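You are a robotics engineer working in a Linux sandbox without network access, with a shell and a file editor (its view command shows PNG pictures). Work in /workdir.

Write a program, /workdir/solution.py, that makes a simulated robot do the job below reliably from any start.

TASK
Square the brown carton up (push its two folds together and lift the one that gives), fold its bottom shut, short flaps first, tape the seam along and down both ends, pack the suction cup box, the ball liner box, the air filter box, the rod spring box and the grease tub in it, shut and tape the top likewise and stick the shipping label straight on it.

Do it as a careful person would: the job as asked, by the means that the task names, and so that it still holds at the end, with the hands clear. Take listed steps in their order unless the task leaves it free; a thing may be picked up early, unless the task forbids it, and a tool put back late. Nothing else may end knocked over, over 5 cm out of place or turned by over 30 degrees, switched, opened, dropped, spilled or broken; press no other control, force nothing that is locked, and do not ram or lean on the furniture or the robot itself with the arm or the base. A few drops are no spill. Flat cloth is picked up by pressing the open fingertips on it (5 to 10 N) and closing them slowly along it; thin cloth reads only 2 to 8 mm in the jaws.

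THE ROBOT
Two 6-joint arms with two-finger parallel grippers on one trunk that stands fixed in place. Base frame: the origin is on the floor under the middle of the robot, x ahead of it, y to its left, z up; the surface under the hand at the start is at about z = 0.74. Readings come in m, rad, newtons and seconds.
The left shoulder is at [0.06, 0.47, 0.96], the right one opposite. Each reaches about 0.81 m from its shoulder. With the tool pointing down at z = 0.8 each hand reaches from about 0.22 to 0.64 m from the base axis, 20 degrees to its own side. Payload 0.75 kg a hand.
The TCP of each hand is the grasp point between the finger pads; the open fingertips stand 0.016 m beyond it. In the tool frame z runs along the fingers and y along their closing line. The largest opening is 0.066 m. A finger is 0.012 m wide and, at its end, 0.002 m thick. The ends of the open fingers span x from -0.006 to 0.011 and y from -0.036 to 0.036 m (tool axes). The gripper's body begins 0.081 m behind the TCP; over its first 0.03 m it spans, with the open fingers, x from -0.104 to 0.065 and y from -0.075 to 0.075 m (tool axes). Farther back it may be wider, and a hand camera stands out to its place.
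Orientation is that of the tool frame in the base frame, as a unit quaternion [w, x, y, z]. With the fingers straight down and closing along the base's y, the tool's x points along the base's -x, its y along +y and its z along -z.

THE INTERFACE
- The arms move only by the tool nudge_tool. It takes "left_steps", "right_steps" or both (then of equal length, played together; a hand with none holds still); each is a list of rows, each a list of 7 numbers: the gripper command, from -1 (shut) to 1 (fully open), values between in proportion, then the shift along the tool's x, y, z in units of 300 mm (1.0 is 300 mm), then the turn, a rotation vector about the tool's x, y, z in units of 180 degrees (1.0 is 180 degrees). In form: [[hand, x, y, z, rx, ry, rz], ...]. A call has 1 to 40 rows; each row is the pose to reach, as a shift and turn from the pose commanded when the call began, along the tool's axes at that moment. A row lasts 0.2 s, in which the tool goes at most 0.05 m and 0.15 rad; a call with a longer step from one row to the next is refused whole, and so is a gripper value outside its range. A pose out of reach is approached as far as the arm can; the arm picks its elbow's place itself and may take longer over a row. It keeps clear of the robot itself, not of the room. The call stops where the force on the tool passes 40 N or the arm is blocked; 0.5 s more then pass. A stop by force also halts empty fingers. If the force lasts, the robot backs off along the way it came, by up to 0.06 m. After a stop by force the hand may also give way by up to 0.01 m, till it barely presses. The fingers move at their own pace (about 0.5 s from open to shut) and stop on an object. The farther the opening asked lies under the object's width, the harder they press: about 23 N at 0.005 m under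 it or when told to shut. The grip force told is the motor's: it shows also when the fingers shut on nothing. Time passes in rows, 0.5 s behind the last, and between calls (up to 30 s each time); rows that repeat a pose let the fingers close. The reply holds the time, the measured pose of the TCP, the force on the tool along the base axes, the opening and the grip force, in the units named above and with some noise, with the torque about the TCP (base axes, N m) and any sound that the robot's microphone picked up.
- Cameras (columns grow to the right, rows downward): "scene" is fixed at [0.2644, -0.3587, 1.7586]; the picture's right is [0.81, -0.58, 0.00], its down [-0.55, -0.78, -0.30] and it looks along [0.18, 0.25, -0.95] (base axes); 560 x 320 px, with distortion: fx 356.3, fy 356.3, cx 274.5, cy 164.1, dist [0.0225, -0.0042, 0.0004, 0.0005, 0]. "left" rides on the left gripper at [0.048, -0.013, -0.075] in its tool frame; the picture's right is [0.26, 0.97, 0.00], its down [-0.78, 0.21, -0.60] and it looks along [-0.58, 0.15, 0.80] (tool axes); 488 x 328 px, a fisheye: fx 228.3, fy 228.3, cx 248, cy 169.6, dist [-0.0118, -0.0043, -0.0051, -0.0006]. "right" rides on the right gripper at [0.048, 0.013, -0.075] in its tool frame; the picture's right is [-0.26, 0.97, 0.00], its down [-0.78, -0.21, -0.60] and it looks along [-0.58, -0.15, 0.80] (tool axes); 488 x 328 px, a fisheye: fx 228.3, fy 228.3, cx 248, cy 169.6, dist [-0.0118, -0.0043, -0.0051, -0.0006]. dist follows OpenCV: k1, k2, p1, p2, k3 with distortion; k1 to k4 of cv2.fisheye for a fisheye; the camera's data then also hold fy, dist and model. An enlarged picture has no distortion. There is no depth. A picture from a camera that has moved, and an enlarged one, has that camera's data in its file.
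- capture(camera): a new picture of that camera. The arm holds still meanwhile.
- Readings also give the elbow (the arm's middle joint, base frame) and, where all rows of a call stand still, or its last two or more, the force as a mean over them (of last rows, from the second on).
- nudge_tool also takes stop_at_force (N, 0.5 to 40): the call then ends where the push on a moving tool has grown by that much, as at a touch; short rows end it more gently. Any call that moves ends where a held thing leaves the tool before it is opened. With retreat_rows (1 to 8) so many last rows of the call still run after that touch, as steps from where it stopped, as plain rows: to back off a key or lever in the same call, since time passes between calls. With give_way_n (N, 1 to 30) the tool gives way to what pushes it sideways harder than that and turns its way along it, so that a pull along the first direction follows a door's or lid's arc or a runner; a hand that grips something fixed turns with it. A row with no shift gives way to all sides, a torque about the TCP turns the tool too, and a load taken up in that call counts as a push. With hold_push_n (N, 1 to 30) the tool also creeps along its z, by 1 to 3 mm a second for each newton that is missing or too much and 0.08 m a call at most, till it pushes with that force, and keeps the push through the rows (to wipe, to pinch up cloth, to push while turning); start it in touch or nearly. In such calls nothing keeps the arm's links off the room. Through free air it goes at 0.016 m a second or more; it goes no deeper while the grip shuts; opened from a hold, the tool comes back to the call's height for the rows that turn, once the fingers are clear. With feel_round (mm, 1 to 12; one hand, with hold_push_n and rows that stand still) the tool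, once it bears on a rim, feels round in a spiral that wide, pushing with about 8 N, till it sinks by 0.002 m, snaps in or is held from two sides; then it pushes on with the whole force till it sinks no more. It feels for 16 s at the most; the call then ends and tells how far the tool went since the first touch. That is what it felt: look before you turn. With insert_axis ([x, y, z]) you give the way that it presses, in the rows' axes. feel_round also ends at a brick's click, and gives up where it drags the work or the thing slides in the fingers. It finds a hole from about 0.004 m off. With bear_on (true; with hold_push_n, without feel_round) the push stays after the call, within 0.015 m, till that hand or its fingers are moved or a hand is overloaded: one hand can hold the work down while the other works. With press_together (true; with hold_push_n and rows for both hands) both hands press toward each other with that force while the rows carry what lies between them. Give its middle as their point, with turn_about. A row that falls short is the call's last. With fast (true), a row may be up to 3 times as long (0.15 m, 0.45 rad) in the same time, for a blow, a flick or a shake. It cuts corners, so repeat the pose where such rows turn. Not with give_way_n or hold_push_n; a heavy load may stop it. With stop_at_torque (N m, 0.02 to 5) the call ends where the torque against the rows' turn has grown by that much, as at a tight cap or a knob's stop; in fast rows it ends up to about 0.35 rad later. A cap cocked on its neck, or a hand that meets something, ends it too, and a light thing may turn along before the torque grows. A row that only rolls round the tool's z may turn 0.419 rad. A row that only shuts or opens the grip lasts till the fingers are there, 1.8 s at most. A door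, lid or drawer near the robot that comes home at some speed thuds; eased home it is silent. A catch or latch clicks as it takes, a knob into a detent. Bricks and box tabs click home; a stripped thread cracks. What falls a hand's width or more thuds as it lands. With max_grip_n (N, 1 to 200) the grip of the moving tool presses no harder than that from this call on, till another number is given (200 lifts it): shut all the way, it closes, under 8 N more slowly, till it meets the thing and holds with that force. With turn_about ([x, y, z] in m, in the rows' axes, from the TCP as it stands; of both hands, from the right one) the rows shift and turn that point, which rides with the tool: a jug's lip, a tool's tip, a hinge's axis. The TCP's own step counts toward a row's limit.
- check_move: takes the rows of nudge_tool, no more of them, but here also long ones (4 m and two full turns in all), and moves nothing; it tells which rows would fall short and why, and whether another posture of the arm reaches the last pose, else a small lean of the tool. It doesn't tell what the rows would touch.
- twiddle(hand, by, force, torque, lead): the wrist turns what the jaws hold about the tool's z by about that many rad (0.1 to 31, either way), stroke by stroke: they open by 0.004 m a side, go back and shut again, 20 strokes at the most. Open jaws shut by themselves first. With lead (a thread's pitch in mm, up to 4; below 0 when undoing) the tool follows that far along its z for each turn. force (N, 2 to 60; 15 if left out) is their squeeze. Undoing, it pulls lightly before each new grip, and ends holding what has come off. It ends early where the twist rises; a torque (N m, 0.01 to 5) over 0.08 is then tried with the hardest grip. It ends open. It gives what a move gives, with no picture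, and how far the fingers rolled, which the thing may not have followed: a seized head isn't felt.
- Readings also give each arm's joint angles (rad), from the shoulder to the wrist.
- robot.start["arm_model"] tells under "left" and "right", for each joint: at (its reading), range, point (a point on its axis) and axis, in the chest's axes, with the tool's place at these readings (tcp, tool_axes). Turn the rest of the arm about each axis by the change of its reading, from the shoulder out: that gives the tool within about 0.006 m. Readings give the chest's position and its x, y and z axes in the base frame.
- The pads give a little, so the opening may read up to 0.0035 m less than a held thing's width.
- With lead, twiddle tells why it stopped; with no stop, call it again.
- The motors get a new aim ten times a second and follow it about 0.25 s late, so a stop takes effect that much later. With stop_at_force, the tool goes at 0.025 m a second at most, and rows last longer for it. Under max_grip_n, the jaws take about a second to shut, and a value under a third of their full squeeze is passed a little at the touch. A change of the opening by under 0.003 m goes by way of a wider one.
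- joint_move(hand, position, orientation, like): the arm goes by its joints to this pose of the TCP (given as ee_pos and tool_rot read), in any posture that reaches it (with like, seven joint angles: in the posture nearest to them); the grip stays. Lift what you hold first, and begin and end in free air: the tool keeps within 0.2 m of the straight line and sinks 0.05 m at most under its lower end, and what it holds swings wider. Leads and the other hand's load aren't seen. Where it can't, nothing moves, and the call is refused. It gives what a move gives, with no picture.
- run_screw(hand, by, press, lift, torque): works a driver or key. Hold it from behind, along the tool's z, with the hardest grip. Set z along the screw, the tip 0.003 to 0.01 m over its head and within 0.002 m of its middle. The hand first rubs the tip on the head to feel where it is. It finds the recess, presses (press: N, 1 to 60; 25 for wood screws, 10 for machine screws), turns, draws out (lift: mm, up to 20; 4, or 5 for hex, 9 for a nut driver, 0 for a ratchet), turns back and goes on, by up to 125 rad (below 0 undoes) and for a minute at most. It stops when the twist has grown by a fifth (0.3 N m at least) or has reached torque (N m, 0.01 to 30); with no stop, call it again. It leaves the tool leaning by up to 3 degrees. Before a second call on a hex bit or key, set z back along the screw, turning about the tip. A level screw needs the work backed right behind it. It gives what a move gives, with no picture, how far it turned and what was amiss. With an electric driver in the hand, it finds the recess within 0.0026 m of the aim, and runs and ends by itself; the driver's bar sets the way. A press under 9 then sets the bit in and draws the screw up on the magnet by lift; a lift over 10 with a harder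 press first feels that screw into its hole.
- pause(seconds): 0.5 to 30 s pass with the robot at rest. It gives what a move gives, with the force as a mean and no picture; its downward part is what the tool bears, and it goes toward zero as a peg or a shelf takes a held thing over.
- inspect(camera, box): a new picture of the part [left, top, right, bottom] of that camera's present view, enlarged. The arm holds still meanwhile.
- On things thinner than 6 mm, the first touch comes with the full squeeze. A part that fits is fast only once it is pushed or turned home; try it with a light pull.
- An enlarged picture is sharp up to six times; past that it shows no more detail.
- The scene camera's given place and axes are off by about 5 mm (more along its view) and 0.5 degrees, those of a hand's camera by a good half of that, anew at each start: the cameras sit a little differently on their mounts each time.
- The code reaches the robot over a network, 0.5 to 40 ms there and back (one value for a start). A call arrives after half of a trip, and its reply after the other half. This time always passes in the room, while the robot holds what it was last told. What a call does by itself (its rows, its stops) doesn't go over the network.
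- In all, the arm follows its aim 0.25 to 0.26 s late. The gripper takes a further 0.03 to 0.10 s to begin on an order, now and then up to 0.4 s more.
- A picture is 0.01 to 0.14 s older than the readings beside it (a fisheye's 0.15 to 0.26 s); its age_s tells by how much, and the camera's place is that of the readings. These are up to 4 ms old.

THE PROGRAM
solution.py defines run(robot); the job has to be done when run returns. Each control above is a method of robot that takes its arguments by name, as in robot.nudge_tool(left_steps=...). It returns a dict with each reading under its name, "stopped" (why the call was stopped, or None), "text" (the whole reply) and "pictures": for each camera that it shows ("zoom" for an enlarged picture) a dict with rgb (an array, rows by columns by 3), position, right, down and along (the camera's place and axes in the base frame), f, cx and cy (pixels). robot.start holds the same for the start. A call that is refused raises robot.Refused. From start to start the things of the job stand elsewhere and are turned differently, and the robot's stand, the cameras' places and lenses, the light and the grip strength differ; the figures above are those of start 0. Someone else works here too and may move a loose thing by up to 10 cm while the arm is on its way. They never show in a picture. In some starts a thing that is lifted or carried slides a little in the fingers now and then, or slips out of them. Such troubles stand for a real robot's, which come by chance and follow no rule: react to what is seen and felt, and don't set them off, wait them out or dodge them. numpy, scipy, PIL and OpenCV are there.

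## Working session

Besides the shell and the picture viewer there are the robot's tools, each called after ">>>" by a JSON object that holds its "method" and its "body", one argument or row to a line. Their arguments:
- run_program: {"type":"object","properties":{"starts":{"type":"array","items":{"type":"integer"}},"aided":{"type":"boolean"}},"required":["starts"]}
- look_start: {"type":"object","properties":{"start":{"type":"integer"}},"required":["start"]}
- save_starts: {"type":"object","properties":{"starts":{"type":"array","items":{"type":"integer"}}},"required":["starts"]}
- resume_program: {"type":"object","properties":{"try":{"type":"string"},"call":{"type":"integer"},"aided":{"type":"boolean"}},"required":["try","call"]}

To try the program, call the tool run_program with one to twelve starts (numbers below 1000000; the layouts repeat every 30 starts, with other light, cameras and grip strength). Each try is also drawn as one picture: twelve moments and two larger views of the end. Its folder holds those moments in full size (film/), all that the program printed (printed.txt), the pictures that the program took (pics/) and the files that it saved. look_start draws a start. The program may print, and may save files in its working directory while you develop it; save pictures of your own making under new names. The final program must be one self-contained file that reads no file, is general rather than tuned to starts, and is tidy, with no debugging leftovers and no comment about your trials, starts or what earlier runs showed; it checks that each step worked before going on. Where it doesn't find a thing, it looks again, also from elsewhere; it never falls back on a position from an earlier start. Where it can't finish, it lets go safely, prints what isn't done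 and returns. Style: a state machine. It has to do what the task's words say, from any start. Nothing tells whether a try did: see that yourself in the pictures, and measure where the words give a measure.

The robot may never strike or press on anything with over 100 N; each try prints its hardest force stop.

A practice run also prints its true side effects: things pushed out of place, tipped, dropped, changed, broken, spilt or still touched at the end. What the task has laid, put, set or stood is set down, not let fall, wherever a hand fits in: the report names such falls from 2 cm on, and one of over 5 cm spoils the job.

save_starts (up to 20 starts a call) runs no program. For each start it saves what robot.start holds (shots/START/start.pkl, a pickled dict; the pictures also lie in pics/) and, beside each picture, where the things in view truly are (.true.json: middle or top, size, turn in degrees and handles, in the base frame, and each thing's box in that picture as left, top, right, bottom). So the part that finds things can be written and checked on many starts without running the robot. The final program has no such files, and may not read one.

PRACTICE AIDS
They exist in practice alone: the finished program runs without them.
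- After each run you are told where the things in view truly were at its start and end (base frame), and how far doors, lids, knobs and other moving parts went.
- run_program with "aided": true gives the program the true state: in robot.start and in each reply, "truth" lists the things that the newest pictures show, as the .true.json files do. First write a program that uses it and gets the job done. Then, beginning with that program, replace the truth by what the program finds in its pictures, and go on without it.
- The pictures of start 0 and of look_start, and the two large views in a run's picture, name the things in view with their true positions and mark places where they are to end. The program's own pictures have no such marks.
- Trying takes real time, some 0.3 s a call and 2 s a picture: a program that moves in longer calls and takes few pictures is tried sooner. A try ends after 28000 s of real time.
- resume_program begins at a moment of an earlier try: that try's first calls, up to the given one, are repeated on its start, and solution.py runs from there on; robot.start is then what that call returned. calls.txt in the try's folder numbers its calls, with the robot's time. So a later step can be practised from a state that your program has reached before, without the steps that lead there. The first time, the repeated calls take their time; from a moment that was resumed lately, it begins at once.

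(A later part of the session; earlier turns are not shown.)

```bash
cd /workdir; ls; wc -l f/*.py; cat f/g_job.py
```

```text
__pycache__
dev
f
f_070
f_071
f_072
f_072pre
pics
runs
shots
solution.py
start0
tmp
   141 f/a_geometry.py
   320 f/b_arms.py
   123 f/c_things.py
   424 f/d_vision.py
   391 f/e_moves.py
   377 f/f_bench.py
   545 f/g_job.py
   161 f/z_dev.py
  2482 total


# ---------------------------------------------------------------- the job, as a state machine

class Job(Bench):
    """Each state looks at what it works on, does its part, checks it and names the next state."""

    TRIES = 4
    AFTER_TROUBLE = {'slide_flat': 'make_room', 'square_up': 'make_room', 'fold_right': 'fold_left', 'hold_flaps': 'fold_left',
                     'tape': 'fold_left'}
    LEFT_HOLDS_ON = 'take_gun', 'lay_label'

    def __init__(self, robot):
        super().__init__(robot)
        self.shots, self.flat_goal, self.packed = [], None, []
        self.turned, self.seat, self.gun_place, self.label_grip = False, None, None, None
        self.push_wanted = 18.5

    def run(self, state='survey'):
        failures = Counter()
        for _ in range(150):
            try:
                state = getattr(self, state)()
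            except Trouble as trouble:
                print(f'{state}: {trouble}')
                stage = state, self.turned, len(self.packed)
                failures[stage] += 1
                self.let_go(['right'] if state in self.LEFT_HOLDS_ON and failures[stage] < self.TRIES else HANDS)
                if failures[stage] >= self.TRIES:
                    break
                state = self.AFTER_TROUBLE.get(state, state)
            if state == 'done':
                print('The carton is packed, taped and labelled.')
                return
        print(f'Not done: the job stopped at "{state}" on the carton\'s {"top" if self.turned else "bottom"}.')

    def let_go(self, hands):
        """Put down the gun, free the hands and take them out of the way."""
        for hand in hands:
            arm = self.arms[hand]
            for _ in range(2):
                try:
                    if hand == 'right' and self.seat and arm.width > 0.015:
                        self.arms.move(0.06, right=raised(arm.goal, 0.04))
                        self.put_gun_back()
                    arm.load, self.seat = [], None if hand == 'right' else self.seat
                    if arm.goal[0][2] < 1.02:
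                        self.arms.grip(hand, min(OPEN, max(arm.opening, arm.width + 0.012)), 3)
                        p, R = arm.goal
                        back = p - 0.04 * R[:, 2] + 0.01 * UP
                        self.arms.move(0.06, **{hand: [(back, R), (back + 0.05 * UP, R)]})
                except Trouble as trouble:
                    print(f'letting go: {trouble}')
                try:
                    self.go(hand, self.parks(hand)[0])
                    break
                except Trouble as trouble:
                    print(f'letting go: {trouble}')

    # ---- where the carton is worked on

    def standing_place(self):
        return Carton(max(0.41, self.near + 0.11), -0.115, 102, 0, 0, 0, 0, 0, Carton.ON_FLAPS)

    def closing_place(self, top):
        if top:
            return self.packing_place()._replace(x=0.425, y=-0.14, yaw=144)
        return self.standing_place()._replace(x=max(0.385, self.near + 0.08), y=-0.15, yaw=145)

    def packing_place(self):
        return Carton(max(0.41, self.near + 0.1), -0.155, 128, 0, 0, 0, 0, 0, Carton.ON_BOTTOM)

    # ---- states

    def survey(self):
        self.near, self.left, self.room = fit_room(self.look(outline_of([WORK_AREA]), 1, allowed=0))
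        self.find_goods()
        self.find_label()
        self.find_gun()
        self.find_flat()
        self.extra = [block((0.25, 0.7), (-0.5, 0.3), (TABLE, 0.77))]
        return 'show_fingers'

    def show_fingers(self):
        self.shots = []
        for hand in HANDS:
            arm = self.arms[hand]
            for posture in self.showing_postures(hand):
                self.go(hand, posture)
                self.arms.grip(hand, OPEN, 1)
                self.shots.append((hand, arm.angles, arm.width, self.shown(self.enlarged(arm.tip[None], 0.075), masked=False)))
            self.go(hand, self.parks(hand)[0])
        for reach in (0.028, 0.012):
            self.learn(self.shots, [], reach)
        if self.learn(self.shots, [], 0.003) > 0.002:
            raise Trouble('the fingertips do not show where the joints put them')
        self.extra = []
        return 'touch_table'

    def touch_table(self):
        self.find_goods()
        self.find_flat()
        touches = []
        for hand in HANDS:
            for key in self.touching_keys(hand):
                self.perform([stroke(0.12, **{hand: [raised(key, 0.1), raised(key, 0.03)]})], **{hand: 1})
                self.touch(hand, key)
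                touches.append((hand, self.arms[hand].angles))
                self.arms.move(**{hand: raised(key, 0.1)})
            self.go(hand, self.parks(hand)[0])
        self.learn(self.shots, touches, 0.002)
        self.shots = []
        return 'make_room'

    def make_room(self):
        """Choose where to open the carton, and move the goods that would be in the way or out of reach later on."""
        self.find_goods()
        self.find_gun()
        self.find_flat()
        packing = self.packing_place()._replace(left=SPREAD_REST, right=SPREAD_REST)
        later = [Box(place.centre + UP * TABLE, rotz(place.yaw), V(HALF_LENGTH + 0.02, half, 0.05))
                 for place, half in ((self.standing_place(), HALF_WIDTH + 0.02), (self.closing_place(False), HALF_WIDTH + 0.035),
                                     (packing, HALF_WIDTH + 0.075))]
        self.flat_goal, swept = self.place_to_open(later)
        taken = swept + later

        def merit(good, box):
            """How well a good could be taken from a place when its turn comes, or None."""
            feeder = [part._replace(half=part.half + 0.003) for part in placed([FEEDER], *self.label[:2]) + [self.label]]
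            solids = Solids(self.room + feeder + packing.bulk() + [self.goods[other] for other in GOODS[GOODS.index(good) + 1:]])
            ways = self.grasps('right', good, box, solids, packing_grasps(good)) or \
                self.grasps('left', good, box, solids, relay_grasps(good))
            return ways[0][0] if ways else None

        for _ in range(2 * len(GOODS)):
            blocking = [good for good in GOODS if Solids(taken).gap(good_shape(good, self.goods[good])) < 0]
            amiss = blocking + [good for good in GOODS if good not in blocking and merit(good, self.goods[good]) is None]
            if not amiss or not self.shift_one(amiss, taken, merit):
                break
            self.find_goods()
        if blocking:
            raise Trouble(f'there is no way to move the {blocking[0].name}')
        return 'slide_flat'

    def shift_one(self, goods, taken, merit):
        """Move one of these goods, or else a neighbour that hems one in; whether there was a way."""
        around = [self.goods[good]._replace(half=V(0.07, 0.07, 0.05)) for good in goods]
        neighbours = [good for good, box in self.goods.items() if good not in goods and Solids(around).gap(corners(box)) < 0]
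        for good in goods + neighbours:
            if way := self.plan_shift(good, HANDS, taken + around * (good in neighbours), merit):
                self.shift(good, *way)
                return True
        return False

    def place_to_open(self, later):
        """The place for the flat carton that needs the least moving of it and of the goods, and the room that it sweeps."""
        flat, gun = self.tube, Solids(placed(GUN_BOXES, *self.gun))
        fixed = Solids(self.room[2:] + placed([FEEDER], *self.label[:2]) + placed(GUN_BOXES, *self.gun))
        shapes = [shape for good, box in self.goods.items() if Solids(later).gap(shape := good_shape(good, box)) > 0]

        def slab(tube, margin):
            return Box(tube.middle, rotz(tube.yaw), FLAT_HALF + V(margin, margin, 0.03))

        def sweep(goal):
            way = [slab(mix(flat, goal, share), 0.008) for share in (0.5, 1)] if goal != flat else []
            return way + [Box(goal.fold - goal.along * 0.027, rotz(goal.yaw), V(0.048, 0.066, 0.05))]

        def rim(tube):
            return skin(slab(tube, 0)._replace(half=FLAT_HALF * FLAT), 0.04) + UP * 0.004

        options = []
        for (dx, dy), turn in itertools.product(grid(0.12, 0.015), range(-45, 46, 5)):
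            yaw = flat.yaw + turn
            goal = Tube(*(flat.middle + V(dx, dy, 0) - heading(yaw) * norm((flat.middle - flat.fold) * FLAT))[:2].tolist(), yaw, flat.angle)
            if math.hypot(dx, dy) < 0.001 and not turn:
                options.append((-0.4, flat))
            elif -105 < yaw < -60 and min(goal.x, (goal.fold + goal.along * 0.4)[0]) > self.near + 0.07:
                options.append((10 * math.hypot(dx, dy) + abs(turn) / 40, goal))
        found, room = [], min(0.006, fixed.gap(rim(flat)))
        for cost, goal in sorted(options):
            if found and cost > min(found)[0]:
                break
            margin = 0.004 if goal == flat or self.flat_goal else 0.012
            if self.strength(goal) < self.push_wanted + 100 * margin or gun.gap(hand_points(*beside_folds(goal, 0)[1][:3])) < margin or \
                    min(fixed.gap(rim(mix(flat, goal, share))) for share in (0.5, 1)) < room - 1e-6:
                continue
            solids = Solids(sweep(goal))
            cost += sum(solids.gap(shape) < 0 for shape in shapes)
            if found and cost > min(found)[0]:
                continue
            tube = opened(goal)
            works = [[together(0, [beside_folds(goal, 0)])] + raising_walls(goal), standing(tube, self.standing_place())]
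            works += [dragging(flat, goal, self.arms.shoulders)] if goal != flat else []
            if all(map(self.reaches, works)):
                found.append((cost, goal))
        if not found:
            raise Trouble('there is no place to open the carton')
        return min(found)[1], sweep(min(found)[1])

    def slide_flat(self):
        if self.flat_goal == self.tube:
            return 'square_up'
        self.perform(dragging(self.tube, self.flat_goal, self.arms.shoulders), left=0, right=0)
        self.tube = self.flat_goal
        return 'make_room'

    def strength(self, flat):
        return min(self.arms[hand].strength(key[0], flat.along) for hand, key in zip(HANDS, beside_folds(flat, 0)))

    def square_up(self):
        flat, arms = self.tube, self.arms
        start = [together(0.12, [beside_folds(flat, 0.1), beside_folds(flat, 0.03)])]
        self.approach(start + [together(0, [squeezing(flat, (0, 0), 0, 0)])] + raising_walls(flat), left=0, right=0)
        self.play(start)
        floors = []
        for hand, key in zip(HANDS, beside_folds(flat, 0)):
            self.touch(hand, key)
            floors.append(arms[hand].tip[2] - TABLE)
            arms.move(0.03, **{hand: raised(key, floors[-1] + 0.001)})
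        if max(map(abs, floors)) > 0.006:
            raise Trouble('a finger came down on the carton')
        self.play([stroke(0.02, left=fold_key(flat, 'left', -0.016, floors[0] - 0.002, press=5)),
                   together(0.02, [squeezing(flat, floors, 8, 0)], 2)])
        strength = min(self.strength(flat), 30)
        for push in np.linspace(15, strength, math.ceil((strength - 15) / 4) + 1):
            self.play([together(0.03, [squeezing(flat, floors, 9, 0.03), squeezing(flat, floors, push, 0.03)], 2)])
            span = norm(arms.left.tip - arms.right.tip)
            self.play([together(0.025, [squeezing(flat, floors, push, 0.065)], 2)])
            if norm(arms.left.tip - arms.right.tip) < span - 0.004:
                break
        else:
            self.play([together(0.03, [squeezing(flat, floors, 7, 0.065), squeezing(flat, floors, 7, 0.004), beside_folds(flat, 0.005)])])
            self.push_wanted = min(strength + 3, 25)
            raise Trouble('the fold did not give')
        self.play(raising_walls(flat, floors))
        self.tube = opened(flat)
        return 'stand_up'

    def stand_up(self):
        self.find_tube()
        goal = self.standing_place()
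        strokes = standing(self.tube, goal)
        self.approach(strokes, left=0, right=0)
        self.play(strokes)
        self.tube, self.carton = None, goal
        return 'fold_short'

    def align(self, goal):
        """Slide the standing carton to a place."""
        for allowed in (0.008, 0.014, 0.022):
            if norm(self.carton.centre - goal.centre) < allowed and abs(self.carton.yaw - goal.yaw) < 300 * allowed:
                return
            goal = self.carton._replace(x=goal.x, y=goal.y, yaw=goal.yaw)
            strokes = pulling(self.carton, goal)
            self.approach(strokes, right=1)
            self.play(strokes[:2])
            self.carton = goal
            self.play(strokes[2:])
            self.find_carton()

    def fold_short(self):
        self.find_carton()
        if not self.reaches(folding_short(self.carton)):
            self.align(self.standing_place())
        self.perform(folding_short(self.carton), left=0, right=0)
        self.carton = self.carton._replace(near=SHORT_REST, far=SHORT_REST, skew=self.carton.skew / 3)
        self.find_carton(near=(0, 76), far=(0, 76))
        if min(self.carton.near, self.carton.far) < 45:
            raise Trouble('a short flap did not stay folded')
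        return 'fold_left'

    def fold(self, side, stages):
        """Play the stages of folding a long flap, and keep track of where it would spring back to."""
        for strokes, rest in zip(stages, (-90, 8, 35)):
            self.carton = self.carton._replace(**{side: max(getattr(self.carton, side), rest)})
            self.play(strokes)
        self.carton = self.carton._replace(near=90, far=90, **{side: 90})

    def fold_left(self):
        """The right hand ends up on the left flap; flaps that have been shut before only need pressing down."""
        shut = [side for side in ('left', 'right') if getattr(self.carton, side) >= SHUT_REST]
        self.carton = self.carton._replace(**dict.fromkeys(shut, SHUT_REST))
        self.find_carton()
        if 'right' in shut:
            self.perform(pressing(self.carton, 0, 0.018, OPEN), right=1)
            self.carton = self.carton._replace(left=90, right=90)
            return 'hold_flaps'
        self.align(self.closing_place(self.turned))
        if shut:
            self.perform(pressing(self.carton, 0.032, 0.012, 0), right=1)
            self.carton = self.carton._replace(left=90)
        else:
            stages = folding_left(self.carton)
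            self.approach(sum(stages, []) + folding_right(self.carton, self.arms.right.goal)[0], right=1, left=-1)
            self.fold('left', stages)
        return 'fold_right'

    def fold_right(self):
        self.find_carton(free=[])
        stages = folding_right(self.carton, self.arms.right.goal)
        self.approach(sum(stages, []), left=-1)
        self.fold('right', stages)
        return 'hold_flaps'

    def hold_flaps(self):
        """The left hand takes the flaps over; both hands first slide the carton back if it has strayed too far for the gun."""
        self.find_carton(free=['left'])
        carton, goal = self.carton, self.closing_place(self.turned)
        self.perform(straddling(carton), left=1)
        if not self.taping_way(carton, DROOPED._replace(droop=54)):
            self.carton = carton._replace(x=goal.x, y=goal.y, yaw=goal.yaw)
            self.play(carrying([self.arms[hand].goal for hand in HANDS], carton, self.carton))
        self.arms.move(0.1, right=[raised(self.arms.right.goal, 0.058), flap_press(self.carton, -0.1, 0.1, OPEN)])
        return 'take_gun'

    def taping_way(self, carton, seat):
        """The least leans with which the gun gets up the far end and the left hand steadies the carton, or None."""
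        tilt = next((tilt for tilt in (0, 4, 8, 12) if self.reaches(sum(taping(carton, seat, tilt), []), 1, -0.1)), None)
        lean = next((lean for lean in (55, 64, 72) if self.reaches(steadying(carton, lean), 1, -0.1)), None)
        return None if None in (tilt, lean) else (tilt, lean)

    def take_gun(self):
        self.find_gun(free=['right'])
        arm, (p, R) = self.arms.right, self.gun
        waist = bearing(PICKED.tool(p, R)[0] - arm.kin.shoulder)
        twist, middle = max(0, waist + 9 - bearing(R[:, 0])), p + R @ V(PICKED.along, 0.035, 0)
        self.gun_place = place = middle + rotz(twist) @ (p - middle), rotz(twist) @ R
        key = (*gun_arc(place, 0, 0), 0.055)
        lift = [gun_arc(place, angle, angle / 4) for angle in range(10, 61, 10)]
        self.approach([stroke(0, right=[raised(key, 0.1), key, *lift])], right=1)
        self.arms.move(right=raised(key, 0.045), hold=1)
        shift = self.correction('tape gun', p, gun_shift(self.view_from('right'), p, R))
        self.gun_place = place[0] + shift, place[1]
        key, *lift = [(point + shift, axes) for point, axes, *_ in (key, *lift)]
        self.arms.settle('right')
        self.arms.move(0.04, right=[raised(key, 0.042), key], hold=1)
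        self.arms.settle('right')
        self.arms.grip('right', 0)
        self.check_gun()
        self.arms.limit_grip('right', 23)
        self.arms.move(0.08, right=lift)
        self.seat = DROOPED
        arm.load = placed(GUN_BOXES, *self.seat.gun(np.zeros(3), np.eye(3)))
        self.arms.glide('right', arm.aim - V(0, 0.2, 0, 0, 0, 0))
        self.arms.limit_grip('right', 200)
        self.check_gun()
        self.gun = None
        return 'tape'

    def check_gun(self):
        if not 0.017 < self.arms.right.width < 0.026:
            self.seat, self.arms.right.load = None, []
            raise Trouble('the tape gun is not in the hand')

    def measure_seat(self):
        """Show the gun to the scene camera, to learn how it sits in the hand."""
        arm, options = self.arms.right, []
        solids = Solids(self.obstacles() + self.arms.left.boxes())
        for x, y, z, yaw, lean in itertools.product((0.44, 0.52), (-0.44, -0.36, -0.28), (0.9, 0.97), (130, 160), (30, 50, 70)):
            p, R = gun_upright(V(x, y, z), heading(yaw), lean)
            q = self.posture('right', [self.seat.tool(p, R)], 1)[0]
            if q is not None and arm.kin.ease(q) > 0.1 and solids.gap(arm.points(q)) > 0.03:
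                points = p + np.vstack([shape for _, shape in GUN_LOOKS]) @ R.T
                uv = self.view.project(points)
                hidden = Solids(arm.boxes(q, bare=True) + self.arms.left.boxes()).hide(points, self.view.eye, 0.005)
                lost = (hidden | (uv < 5).any(1) | (uv > self.view.size - 5).any(1)).mean()
                options.append((lost - 0.3 * unit(self.view.eye - p) @ R[:, 2], tuple(q)))
        for _, q in sorted(options)[:2]:
            self.go('right', V(*q))
            self.arms.grip('right', 0, 2)
            picture = self.shown(self.enlarged(outline_of(placed(GUN_BOXES, *self.seat.gun(*arm.pose))), 0.03), masked=False)
            if seat := fit_seat(picture, arm.pose):
                self.seat = seat
                arm.load = placed(GUN_BOXES, *seat.gun(np.zeros(3), np.eye(3)))
                return
        raise Trouble('the tape gun is not to be seen in the hand')

    def tape(self):
        """Roll the tape on; it is rolled on once more unless it was heard to run all the way without tearing."""
        self.measure_seat()
        best = 0
        for again in (False, True):
            self.find_carton(free=[])
            carton, way = self.carton, self.taping_way(self.carton, self.seat)
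            if not way:
                raise Trouble('the seam is out of reach')
            far, near = taping(carton, self.seat, way[0])
            self.approach(far + near, right=1)
            if again:
                self.arms.move(0.08, left=raised(self.arms.left.goal, 0.07))
                self.perform(straddling(carton), left=1)
            self.arms.settle('right')
            self.arms.heard.clear()
            self.play(far)
            p, R = self.arms.left.goal
            self.arms.move(0.08, left=[(p + UP * 0.05, R), (p + UP * 0.08 + carton.along * 0.05 + carton.across * 0.12, R)])
            self.perform(steadying(carton, way[1]), left=1)
            self.play(near)
            self.check_gun()
            best = max(best, self.longest_run())
            if best >= 13:
                break
        self.arms.move(0.08, left=raised(self.arms.left.goal, 0.1))
        self.put_gun_back()
        if best < 7:
            raise Trouble('the tape did not run off the roll')
        return 'take_label' if self.turned else 'bring_round'

    def longest_run(self):
        """How often the tape was heard to come off the roll without a snap in between."""
        return max(part.count('rip') for part in ' '.join(self.arms.heard).split('snap'))

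    def put_gun_back(self):
        lower = [gun_arc(self.gun_place, angle, max(0, angle - 40) / 2) for angle in (55, 45, 40, 30, 20, 10, 5, 0)]
        self.approach([stroke(0, right=[raised(lower[0], 0.06), *lower])], right=1)
        self.arms.move(0.06, right=lower, hold=1)
        self.arms.grip('right', 0.05)
        self.gun, self.seat, self.arms.right.load = self.gun_place, None, []
        self.arms.move(right=raised(lower[-1], 0.12))

    def bring_round(self):
        """Carry the carton to where the hands can turn it over."""
        self.find_carton()
        goal = self.standing_place()
        self.perform(tipping(held_at(self.carton, BOTTOM_UP + 0.006), held_at(goal, BOTTOM_UP + 0.006), 0.88, (0, 0)), left=-1, right=0)
        self.carton = self.carton._replace(x=goal.x, y=goal.y, yaw=goal.yaw)
        return 'lay_on_side'

    def lay_on_side(self):
        self.find_carton()
        goal = self.standing_place()
        self.perform(tipping(held_at(self.carton, BOTTOM_UP), held_at(goal, ON_SIDE), 0.9, (-45, 45)), left=0, right=0)
        self.carton = self.carton._replace(x=goal.x - 0.02, y=goal.y, yaw=goal.yaw)
        return 'set_upright'

    def set_upright(self):
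        goal = self.packing_place()._replace(skew=-self.carton.skew)
        self.perform(tipping(held_at(self.standing_place(), ON_SIDE), held_at(goal, UPRIGHT), 0.87, (-45, 41)), left=0, right=0)
        self.carton, self.turned = goal, True
        return 'spread'

    def spread(self):
        self.find_carton()
        self.perform(self.first_in_reach(spreading(self.carton, stretch) for stretch in (15, 25, 35)), left=0, right=0)
        self.carton = self.carton._replace(left=SPREAD_REST, right=SPREAD_REST)
        self.find_carton(left=(-76, 0), right=(-76, 0))
        if max(self.carton.left, self.carton.right) > -40:
            raise Trouble('a long flap did not stay out')
        self.carton = self.carton._replace(left=SPREAD_REST, right=SPREAD_REST)
        return 'pack'

    def pack(self):
        """Put the next good in its slot; the left hand first brings over one that the right hand cannot take."""
        def ways(good, box):
            return self.grasps('right', good, box, Solids(self.obstacles(but=good)), packing_grasps(good))

        def relays(good, box):
            return len(self.grasps('left', good, box, Solids(self.obstacles(but=good)), relay_grasps(good))) / 30 or None

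        good = GOODS[len(self.packed)]
        for _ in range(4):
            self.find_good(good)
            if found := ways(good, self.goods[good]):
                break
            way = self.plan_shift(good, ['left'], [], lambda good, box: (ways(good, box) or [[None]])[0][0]) or \
                self.plan_shift(good, HANDS, [], relays)
            if not way:
                raise Trouble(f'there is no way to bring the {good.name} over')
            self.shift(good, *way)
            self.go(way[0], self.parks(way[0])[0])
        else:
            raise Trouble(f'the {good.name} is still out of reach')
        self.find_carton(free=['left'])
        x, y, turn, lean, roll = good.slot
        place = self.carton.centre + rotz(self.carton.yaw) @ V(x, y, 0) / 1000
        slot = good_box(good, *place[:2], self.carton.yaw, TABLE + 0.011 + abs(sind(roll)) * good.size[1] / 2000)
        key = good_key(slot, Grasp(turn, lean, roll))
        self.take('right', good, found[0][1])
        self.put('right', good, key, 0.985 - key[0][2], min(OPEN, good.size[1] / 1000 + 0.008))
        self.packed.append(good)
        return 'pack' if len(self.packed) < len(GOODS) else 'gather'

    def gather(self):
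        self.find_carton()
        self.perform(gathering(self.carton), left=0, right=0)
        self.carton = self.carton._replace(left=GATHERED_REST, right=GATHERED_REST)
        self.find_carton(left=(-70, 0), right=(-70, 0))
        if min(self.carton.left, self.carton.right) < -40:
            raise Trouble('a long flap is still out')
        self.carton = self.carton._replace(left=GATHERED_REST, right=GATHERED_REST)
        return 'fold_short'

    def take_label(self):
        self.find_carton()
        self.find_label()

        def room(grip):
            swing, peel_bend, lay_bend = grip
            return min(0.008, self.room_for('left', peeling(self.label, swing), self.obstacles(but='label'), peel_bend),
                       self.room_for('left', sum(labelling(self.carton, swing), []), self.room, lay_bend)) - 0.006 * (peel_bend != lay_bend)

        self.label_grip = swing, bend, _ = max(itertools.product((0, 10, -10, 20, -20, 30, -30, 40), (-1, 1), (-1, 1)), key=room)
        strokes = peeling(self.label, swing)
        self.approach(strokes, left=bend)
        self.play(strokes[:1])
        self.arms.settle('left')
        self.play(strokes[1:])
        left_over = fit_label(self.look(corners(self.label), 0.03, free=['right']))
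        if left_over and norm(left_over.centre - self.label.centre) < 0.025:
            raise Trouble('the label is still on its feeder')
        p, R = self.arms.left.goal
        self.arms.left.load = [Box(TIP + (self.label.axes[:, 0] * 0.04 - UP * 0.035) @ R, R.T @ self.label.axes, V(0.045, 0.038, 0.035))]
        return 'lay_label'

    def lay_label(self):
        swing, _, bend = self.label_grip
        lean = 12 if self.reaches(dabbing(self.carton.at(-0.045, LABEL_HALF[1]), self.carton.along, 12), 1) else 2
        laying, leaving = labelling(self.carton, swing, lean)
        self.approach(laying + leaving, left=bend)
        self.play(laying[:1])
        self.arms.settle('left')
        self.play(laying[1:])
        self.arms.left.load = []
        self.perform(leaving, right=1)
        return 'press_label'

    def press_label(self):
        self.find_carton()
        carton = self.carton
        top = Box(carton.at(), rotz(carton.yaw), V(HALF_LENGTH, HALF_WIDTH, 0))
        label = self.seek('label', lambda picture, _: fit_label(picture, carton.crease + CARD), [top])
        if abs(wrap(bearing(label.axes[:, 0]) - carton.yaw, 180)) > 10 or norm((label.centre - top.centre) * FLAT) > 0.08:
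            raise Trouble('the label does not lie straight on the carton')
        middle = label.centre * FLAT + UP * carton.crease
        points = [middle + carton.along * along for along in (0.024, 0.046, 0, -0.042)]
        self.perform(self.first_in_reach([part for point in points for part in dabbing(point, carton.along, lean)]
                                         for lean in (12, 0, -15)), right=1)
        for hand in HANDS:
            self.go(hand, self.parks(hand)[0])
        return 'done'


def run(robot):
    cv2.setNumThreads(1)
    Job(robot).run()
```

```bash
cd /workdir; cat f/f_bench.py
```

```text
# ---------------------------------------------------------------- the bench: what is where, and how to look and to get about

PARKS = {'left': [(0.33, 0.36, 1.05), (0.25, 0.62, 1.02)],
         'right': [(0.33, -0.46, 1.08), (0.2, -0.47, 1.08), (0.17, -0.3, 1.05), (0.06, -0.27, 1.05), (0.06, -0.16, 1.05)]}
WORK_AREA = block((0.27, 0.74), (-0.56, 0.26), (TABLE, TABLE + 0.06))


def outline_of(boxes):
    return np.vstack([skin(box, 0.06) for box in boxes])


class Bench:
    def __init__(self, robot):
        self.arms = Arms(robot)
        self.camera = np.eye(3), np.zeros(3)
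        self.view = Picture(robot.start['pictures']['scene'], *self.camera)
        self.near, self.left, self.room = fit_room(self.shown(robot.start['pictures']['scene']))
        self.goods, self.gun, self.label, self.tube, self.carton = {}, None, None, None, None
        self.doubted, self.spoilt, self.chance = None, set(), np.random.default_rng(1)
        self.extra = [block((0.25, 0.75), (-0.66, 0.3), (TABLE, 0.82))]

    # ---- getting about

    def obstacles(self, but=None):
        boxes = self.room + self.extra + [box for good, box in self.goods.items() if good != but]
        if self.gun and but != 'gun':
            boxes += placed(GUN_BOXES, *self.gun)
        if self.label:
            boxes += placed([FEEDER], *self.label[:2]) + [self.label] * (but != 'label')
        if self.tube:
            boxes += self.tube.boxes()
        return boxes + (self.carton.bulk() if self.carton else [])

    def posture(self, hand, keys, bend=0):
        """The best posture from which the hand can follow the keys, with the wrist bent a given way if told, and its ease."""
        arm, found = self.arms[hand], []
        for q in arm.kin.postures(*keys[0][:2]):
            if q[4] * bend >= 0 and (way := arm.follow(keys, q)):
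                ease = min(map(arm.kin.ease, way))
                found.append((ease + 0.1 * (q[4] > 0), q, ease))
        return max(found, key=lambda item: item[0])[1:] if found else (None, -1)

    def reaches(self, strokes, bend=0, ease=0.0):
        return all(self.posture(hand, keys, bend)[1] > ease for hand in HANDS if (keys := keys_of(strokes, hand)))

    def first_in_reach(self, variants):
        for strokes in variants:
            if self.reaches(strokes):
                break
        return strokes

    def room_for(self, hand, strokes, obstacles, bend):
        """How freely a hand can do its part of the strokes; below zero where it cannot."""
        arm, keys = self.arms[hand], keys_of(strokes, hand)
        q, ease = self.posture(hand, keys, bend)
        if q is None:
            return -1
        return min(ease / 10, *(Solids(obstacles).gap(arm.points(q, 0.03)) for q in arm.follow(keys, q)))

    def go(self, hand, posture):
        arm = self.arms[hand]
        for q in self.arms.route(hand, posture, self.obstacles()):
            gently = arm.load and q[4] * arm.aim[4] > 0 and min(abs(q[4]), abs(arm.aim[4])) > 0.15
            (self.arms.glide if gently else self.arms.swing)(hand, q)

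    def approach(self, strokes, **bends):
        """Bring the named hands to where their strokes begin."""
        postures = {hand: self.posture(hand, keys_of(strokes, hand), bend)[0] for hand, bend in bends.items()}
        for hand, posture in postures.items():
            if posture is None:
                raise Trouble(f'the work is out of the {hand} hand\'s reach')
        for hand, posture in postures.items():
            other = OTHER[hand]
            if other in bends and Solids(self.arms[other].boxes()).gap(self.arms[hand].points(posture)) < 0.02:
                self.go(other, self.parks(other)[0])
            self.go(hand, posture)

    def play(self, strokes):
        for part in strokes:
            try:
                self.arms.move(part.speed, 0.5, part.hold, **part.ways)
            except Trouble:
                if not part.may_stop:
                    raise
            if part.check and not part.check[0](self.arms):
                raise Trouble(part.check[1])

    def perform(self, strokes, **bends):
        self.approach(strokes, **bends)
        self.play(strokes)

    def parks(self, hand):
        """Postures that keep an arm out of the way, the handiest first."""
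        arm, found = self.arms[hand], []
        for place in np.array(PARKS[hand]):
            back = (arm.kin.shoulder - place) * FLAT
            q = max(arm.kin.postures(place, leaning(back, 10, back)), key=lambda q: q[4])
            if not found or Solids(self.room).gap(arm.points(q)) > 0.025:
                found.append(q)
        return found

    def touch(self, hand, key):
        """Lower the hand through a key till the table stops it; the height of its lowest point there."""
        arm = self.arms[hand]
        self.arms.move(**{hand: raised(key, 0.018)}, hold=1)
        free, weight = arm.lag[2], arm.force[2]
        for depth in np.arange(0.001, 0.03, 0.004):
            self.arms.move(0.03, hold=1, **{hand: raised(key, -depth)})
            if arm.lag[2] - free > 0.006 or arm.force[2] - weight > 11:
                return hand_points(*arm.pose, arm.width)[:, 2].min() + 0.0005
        raise Trouble('the table is not where it was thought to be')

    # ---- looking

    def shown(self, data, masked=True):
        return Picture(data, *self.camera, [box for hand in HANDS if masked for box in self.arms[hand].boxes(bare=True)])

    def enlarged(self, points, margin):
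        """What the scene camera shows round these points."""
        uv, shape = self.view.project(points), V(1.75, 1)
        half = (np.ptp(uv, axis=0) / 2 + margin * self.view.focal / norm(points.mean(0) - self.view.eye)) / shape
        half = min(max(half.max(), 27), (self.view.size / shape).min() / 2) * shape
        middle = np.clip((uv.min(0) + uv.max(0)) / 2, half, self.view.size - half)
        box = np.r_[middle - half, middle + half].round().astype(int).tolist()
        return self.arms.robot.inspect(camera='scene', box=box)['pictures']['zoom']

    def hidden(self, hand, points, posture=None):
        return Solids(self.arms[hand].boxes(posture)).hide(points, self.view.eye, 0.01).mean()

    def look(self, points, margin=0.02, free=HANDS, allowed=0.03):
        """A picture of these points, with the free hands out of the way."""
        for hand in free:
            if (now := self.hidden(hand, points)) > allowed:
                share, n = min((max(self.hidden(hand, points, q), allowed), n) for n, q in enumerate(self.parks(hand)))
                if share < now:
                    self.go(hand, self.parks(hand)[n])
        return self.shown(self.enlarged(points, margin))

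    def seek(self, name, fit, boxes, free=HANDS, allowed=0.03):
        """Find a thing where it was last, else with a wider and freer view, else anywhere on the table."""
        points = outline_of(boxes)
        for attempt in range(2 if boxes[0] is WORK_AREA else 0, 3):
            if attempt == 2:
                points = outline_of([WORK_AREA])
            if (found := fit(self.look(points, (0.035, 0.12, 0.04)[attempt], free, 0 if attempt else allowed), attempt)) is not None:
                return found
        raise Trouble(f'the {name} is not to be seen')

    def find_good(self, good, free=HANDS):
        self.goods[good] = self.seek(good.name, lambda picture, _: fit_good(picture, good), [self.goods.get(good, WORK_AREA)], free)

    def find_goods(self):
        picture = self.look(outline_of(list(self.goods.values()) or [block((0.28, 0.62), (self.left - 0.36, self.left), (TABLE, 0.78))]))
        for good in GOODS:
            if box := fit_good(picture, good):
                self.goods[good] = box
            else:
                self.find_good(good)

    def find_gun(self, free=HANDS):
        boxes = placed(GUN_BOXES, *self.gun) if self.gun else [WORK_AREA]
        self.gun = self.seek('tape gun', lambda picture, _: fit_gun(picture), boxes, free)

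    def find_label(self):
        self.label = self.seek('label', lambda picture, _: fit_label(picture), [self.label or WORK_AREA])

    def find_flat(self):
        def fit(picture, attempt):
            if self.tube and not attempt:
                return fit_flat(picture, self.tube.middle, 0.03, self.tube.yaw + np.arange(-8, 9, 2))
            return fit_flat(picture, V(0.43, self.left - 0.45, 0), 0.16, range(-135, -44, 2))

        self.tube = self.seek('flat carton', fit, self.tube.boxes() if self.tube else [WORK_AREA])

    def find_tube(self):
        self.tube = self.seek('opened carton', lambda picture, _: fit_tube(picture, self.tube), self.tube.boxes(), allowed=0.1)

    def find_carton(self, free=HANDS, **flaps):
        def fit(picture, attempt):
            return fit_carton(picture, self.carton, flaps, *((0.035, 14, 0.4), (0.09, 24, 0.26), (0.12, 36, 0.24))[attempt])

        self.carton = self.seek('carton', fit, self.carton.boxes(), free, 0.1)

    def view_from(self, hand):
        data = self.arms.robot.capture(camera=hand)['pictures'][hand]
        (p0, R0), (p1, R1) = self.arms[hand].read_pose, self.arms[hand].pose
        return Picture(data, R1 @ R0.T, p1 + R1 @ R0.T @ (data['position'] - p0) - data['position'])

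    def correction(self, name, place, shift):
        """What to add to a thing's place, when a hand's camera shows it shifted by so much (None: not at all).

        A big shift means that it has been moved, unless the scene camera has found it in the same place twice.
        """
        confirmed = self.doubted is not None and norm(self.doubted - place) < 0.008
        self.doubted = None
        if shift is not None and norm(shift) < (0.03 if confirmed else 0.02):
            return shift * 0.65
        if not confirmed:
            self.doubted = place
            raise Trouble(f'the {name} has been moved')
        return np.zeros(3)

    # ---- learning the errors of the camera and of the joints

    def showing_postures(self, hand, count=9):
        """Varied postures in which the scene camera sees both fingertips, in a short order."""
        arm, solids = self.arms[hand], Solids(self.obstacles())
        found, sideways = [], (-0.16, 0.18) if hand == 'left' else (-0.46, 0.04)
        for _ in range(4000):
            point = self.chance.uniform((0.3, sideways[0], 0.815), (0.6, sideways[1], 1.02))
            toward = heading(bearing(arm.kin.shoulder - point) + self.chance.uniform(-130, 130))
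            p, R = tip_at(point, leaning(toward, self.chance.uniform(25, 95), toward) @ rotz(self.chance.uniform(-180, 180)))
            uv, sight = self.view.project(point), unit(self.view.eye - point) @ R
            ground = point + (point - self.view.eye) * (point[2] - TABLE) / (self.view.eye - point)[2]
            if (uv < 30).any() or (uv > self.view.size - 30).any() or abs(sight[1]) > 0.6 or sight[2] > 0.2 or \
                    ground[0] < self.near + 0.04:
                continue
            q = min(arm.kin.postures(p, R), key=lambda q: abs(q[3]), default=None)
            if q is None or arm.kin.ease(q) < 0.1 or solids.gap(arm.points(q)) < 0.03:
                continue
            tips = point + np.array([V(0, s * 0.034, -z) for s in (1, -1) for z in (0, 0.02)]) @ R.T
            if not Solids(placed(PALM, p, R) + arm.boxes(q)[-2:]).hide(tips, self.view.eye, 0.012).any():
                found.append(q)
            if len(found) == 4 * count:
                break
        chosen, order = found[:1], [arm.aim]
        for _ in range(min(count, len(found)) - 1):
            chosen.append(max(found, key=lambda q: min(norm((q - other) * V(3, 3, 3, 1, 1, 0.3)) for other in chosen)))
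        while chosen:
            chosen.sort(key=lambda q: -np.abs(q - order[-1]).max())
            order.append(chosen.pop())
        return order[1:]

    def touching_keys(self, hand):
        """Two free spots on the table, far apart, that the hand reaches."""
        kin, found = self.arms[hand].kin, []
        solids = Solids([box for box in self.obstacles() if box is not self.room[1]])
        for x, y in itertools.product(np.arange(self.near + 0.05, 0.68, 0.02), self.left - np.arange(0.03, 0.75, 0.02)):
            toward = (kin.shoulder - V(x, y, 0)) * FLAT
            if 0.3 < norm(toward) < 0.68 and (room := solids.gap(V(x, y, TABLE + 0.005)[None])) > 0.03:
                key = tip_at(V(x, y, TABLE), leaning(toward, np.interp(norm(toward), (0.5, 0.68), (5, 40)), toward), 0)
                found.append((min(room, 0.06), key))
        found = [key for _, key in sorted(found, key=lambda item: -item[0])[:150]
                 if solids.gap(hand_points(*key)) > 0.022 and self.posture(hand, [raised(key, 0.1), raised(key, -0.02)], 1)[1] > 0.05]
        return found[:1] + sorted(found[1:], key=lambda key: -norm(key[0] - found[0][0]))[:1]

    def learn(self, shots, touches, reach):
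        """Fit the errors to the fingertips in these pictures and to the touches; how well that fits."""
        sights = []
        for hand, angles, width, picture in shots:
            picture.place(*self.camera)
            pose = self.arms[hand].kin.pose(angles + self.arms[hand].offsets)
            sights.append((hand, angles, picture, find_fingers(picture, *pose, width, reach)))
        if reach < 0.005 and min(sum(len(sight[3]) for sight in sights if sight[0] == hand) for hand in HANDS) < 8:
            raise Trouble('too few fingertips were seen')
        errors, misfit = solve_errors(self.arms, sights, touches)
        self.camera = rmat(errors[:3]), errors[3:6]
        self.view.place(*self.camera)
        for hand, offsets in zip(HANDS, errors[6:].reshape(2, 6)):
            arm = self.arms[hand]
            arm.aim, arm.offsets = arm.aim + offsets - arm.offsets, offsets
        return misfit

    # ---- handling the goods

    def grasps(self, hand, good, box, solids, options):
        """The options by which the hand can take a good from above, the best first, with their merits."""
        arm, found = self.arms[hand], []
        for grasp in options:
            if (hand, good, grasp) in self.spoilt and box is self.goods.get(good):
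                continue
            key = good_key(box, grasp)
            low, high = (max(arm.kin.postures(*raised(key, up)), key=lambda q: q[4], default=None) for up in (0, 0.07))
            if low is None or high is None or min(low[4], high[4]) < 0 or np.abs(low - high).max() > 0.9:
                continue
            if (ease := min(arm.kin.ease(low), arm.kin.ease(high))) > 0:
                gap = min(solids.gap(arm.points(q, opening_for(good))) for q in (low, (low + high) / 2, high))
                if gap > 0.003:
                    askew = abs(grasp.roll) + abs(wrap(grasp.turn, 90)) * (good != TUB)
                    found.append((50 * min(gap, 0.012) + ease - abs(grasp.lean) / 100 - askew / 30, grasp))
        return sorted(found, reverse=True)

    def take(self, hand, good, grasp):
        arm, box = self.arms[hand], self.goods[good]
        key = (*good_key(box, grasp), opening_for(good))
        self.approach([stroke(0, **{hand: [raised(key, 0.07), key]})], **{hand: 1})
        self.arms.move(**{hand: raised(key, 0.04)}, hold=1)
        seen = fit_good(self.view_from(hand), good)
        box = box._replace(centre=box.centre + self.correction(good.name, box.centre, seen and seen.centre - box.centre))
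        key = good_key(box, grasp)
        self.arms.settle(hand)
        self.arms.move(0.05, hold=1, **{hand: [raised(key, 0.036), key]})
        if arm.lag[2] > 0.006:
            self.spoilt.add((hand, good, grasp))
            raise Trouble(f'a finger came down on the {good.name}')
        self.arms.grip(hand, 0)
        self.check_held(hand, good)
        p, R = arm.goal
        arm.load = [Box((box.centre - p) @ R, R.T @ box.axes, box.half)]
        del self.goods[good]
        self.arms.move(0.1, **{hand: raised(key, 0.07)})
        self.check_held(hand, good)

    def check_held(self, hand, good):
        if abs(self.arms[hand].width + 0.002 - good.size[1] / 1000) > 0.006:
            self.arms[hand].load = []
            raise Trouble(f'the {good.name} is not in the {hand} hand')

    def put(self, hand, good, key, height, opening):
        """Carry a good to a height over a key, set it down there and leave it."""
        self.approach([stroke(0, **{hand: [raised(key, height), key]})], **{hand: 1})
        self.check_held(hand, good)
        self.arms.move(**{hand: raised(key, min(height, 0.09))}, hold=1)
        self.arms.settle(hand)
        self.play([stroke(0.08, **{hand: raised(key, 0.02)}), stroke(0.03, 1, **{hand: key})])
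        self.check_held(hand, good)
        self.arms.grip(hand, opening, 3)
        self.arms[hand].load = []
        self.arms.move(0.1, **{hand: raised(key, height)})

    def free_spots(self, good, solids):
        """Places on the table with room for a good, the roomiest first."""
        spots = [(min(solids.gap(V(x, y, TABLE + 0.02)[None]), x - self.near + 0.014, 0.07), x, y)
                 for x in np.arange(self.near + 0.038, 0.68, 0.02) for y in self.left - np.arange(0.045, 0.72, 0.022)]
        return [(room, x, y) for room, x, y in sorted(spots, reverse=True) if room > good.size[0] / 2000 + 0.018]

    def plan_shift(self, good, hands, taken, merit):
        """A hand, a grasp and the best free place to move a good to, clear of the boxes that are taken; or None."""
        box, things = self.goods[good], self.obstacles(but=good)
        solids = Solids(things)
        spots = self.free_spots(good, Solids([thing for thing in things if thing is not self.room[1]] + taken))
        ways = sorted(((value, hand, grasp) for hand in hands
                       for value, grasp in self.grasps(hand, good, box, solids, any_grasp(good))), reverse=True)
        tried, found = set(), []
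        for _, hand, grasp in ways:
            if (hand, grasp.lean) in tried or found or len(tried) > 8:
                continue
            tried.add((hand, grasp.lean))
            for room, x, y in spots:
                reach = [norm((self.arms[name].kin.shoulder - V(x, y, 0)) * FLAT) for name in (hand, 'right')]
                if reach[0] > 0.6 + 0.19 * sind(abs(grasp.lean)) or len(found) > 12 or (hands == ['left'] and reach[1] > 0.67):
                    continue
                for yaw in range(0, 360, 30):
                    goal = good_box(good, x, y, yaw)
                    if (way := self.grasps(hand, good, goal, solids, [grasp])) and (value := merit(good, goal)) is not None:
                        found.append((min(value, way[0][0]) + 10 * room, (hand, grasp, goal)))
        return max(found, key=lambda item: item[0])[1] if found else None

    def shift(self, good, hand, grasp, goal):
        self.take(hand, good, grasp)
        self.put(hand, good, raised(good_key(goal, grasp), -0.001), 0.07, opening_for(good))
        self.goods[good] = goal


def opening_for(good):
    return min(OPEN, good.size[1] / 1000 + 0.02)


def turns_of(good):
    return range(0, 360, 30 if good == TUB else 90 if good.size[0] == good.size[1] else 180)


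def packing_grasps(good):
    return [Grasp(turn, good.slot[3], 0) for turn in turns_of(good)]


def relay_grasps(good):
    return [Grasp(turn, lean, roll) for turn in turns_of(good) for lean in (0, 15, -15, 30, -30, -42)
            for roll in ((0,) if good == TUB else (0, 12, -12))]


def any_grasp(good):
    askew = ((0, 0), (0, 12), (0, -12), (0, 22), (0, -22), (20, 14), (20, -14), (-20, 14), (-20, -14))
    return [Grasp(turn + twist, lean, roll) for turn in turns_of(good) for lean in (0, 15, -15, 30, -30, -42, -52)
            for twist, roll in (askew[:1] if good == TUB else askew)]
```

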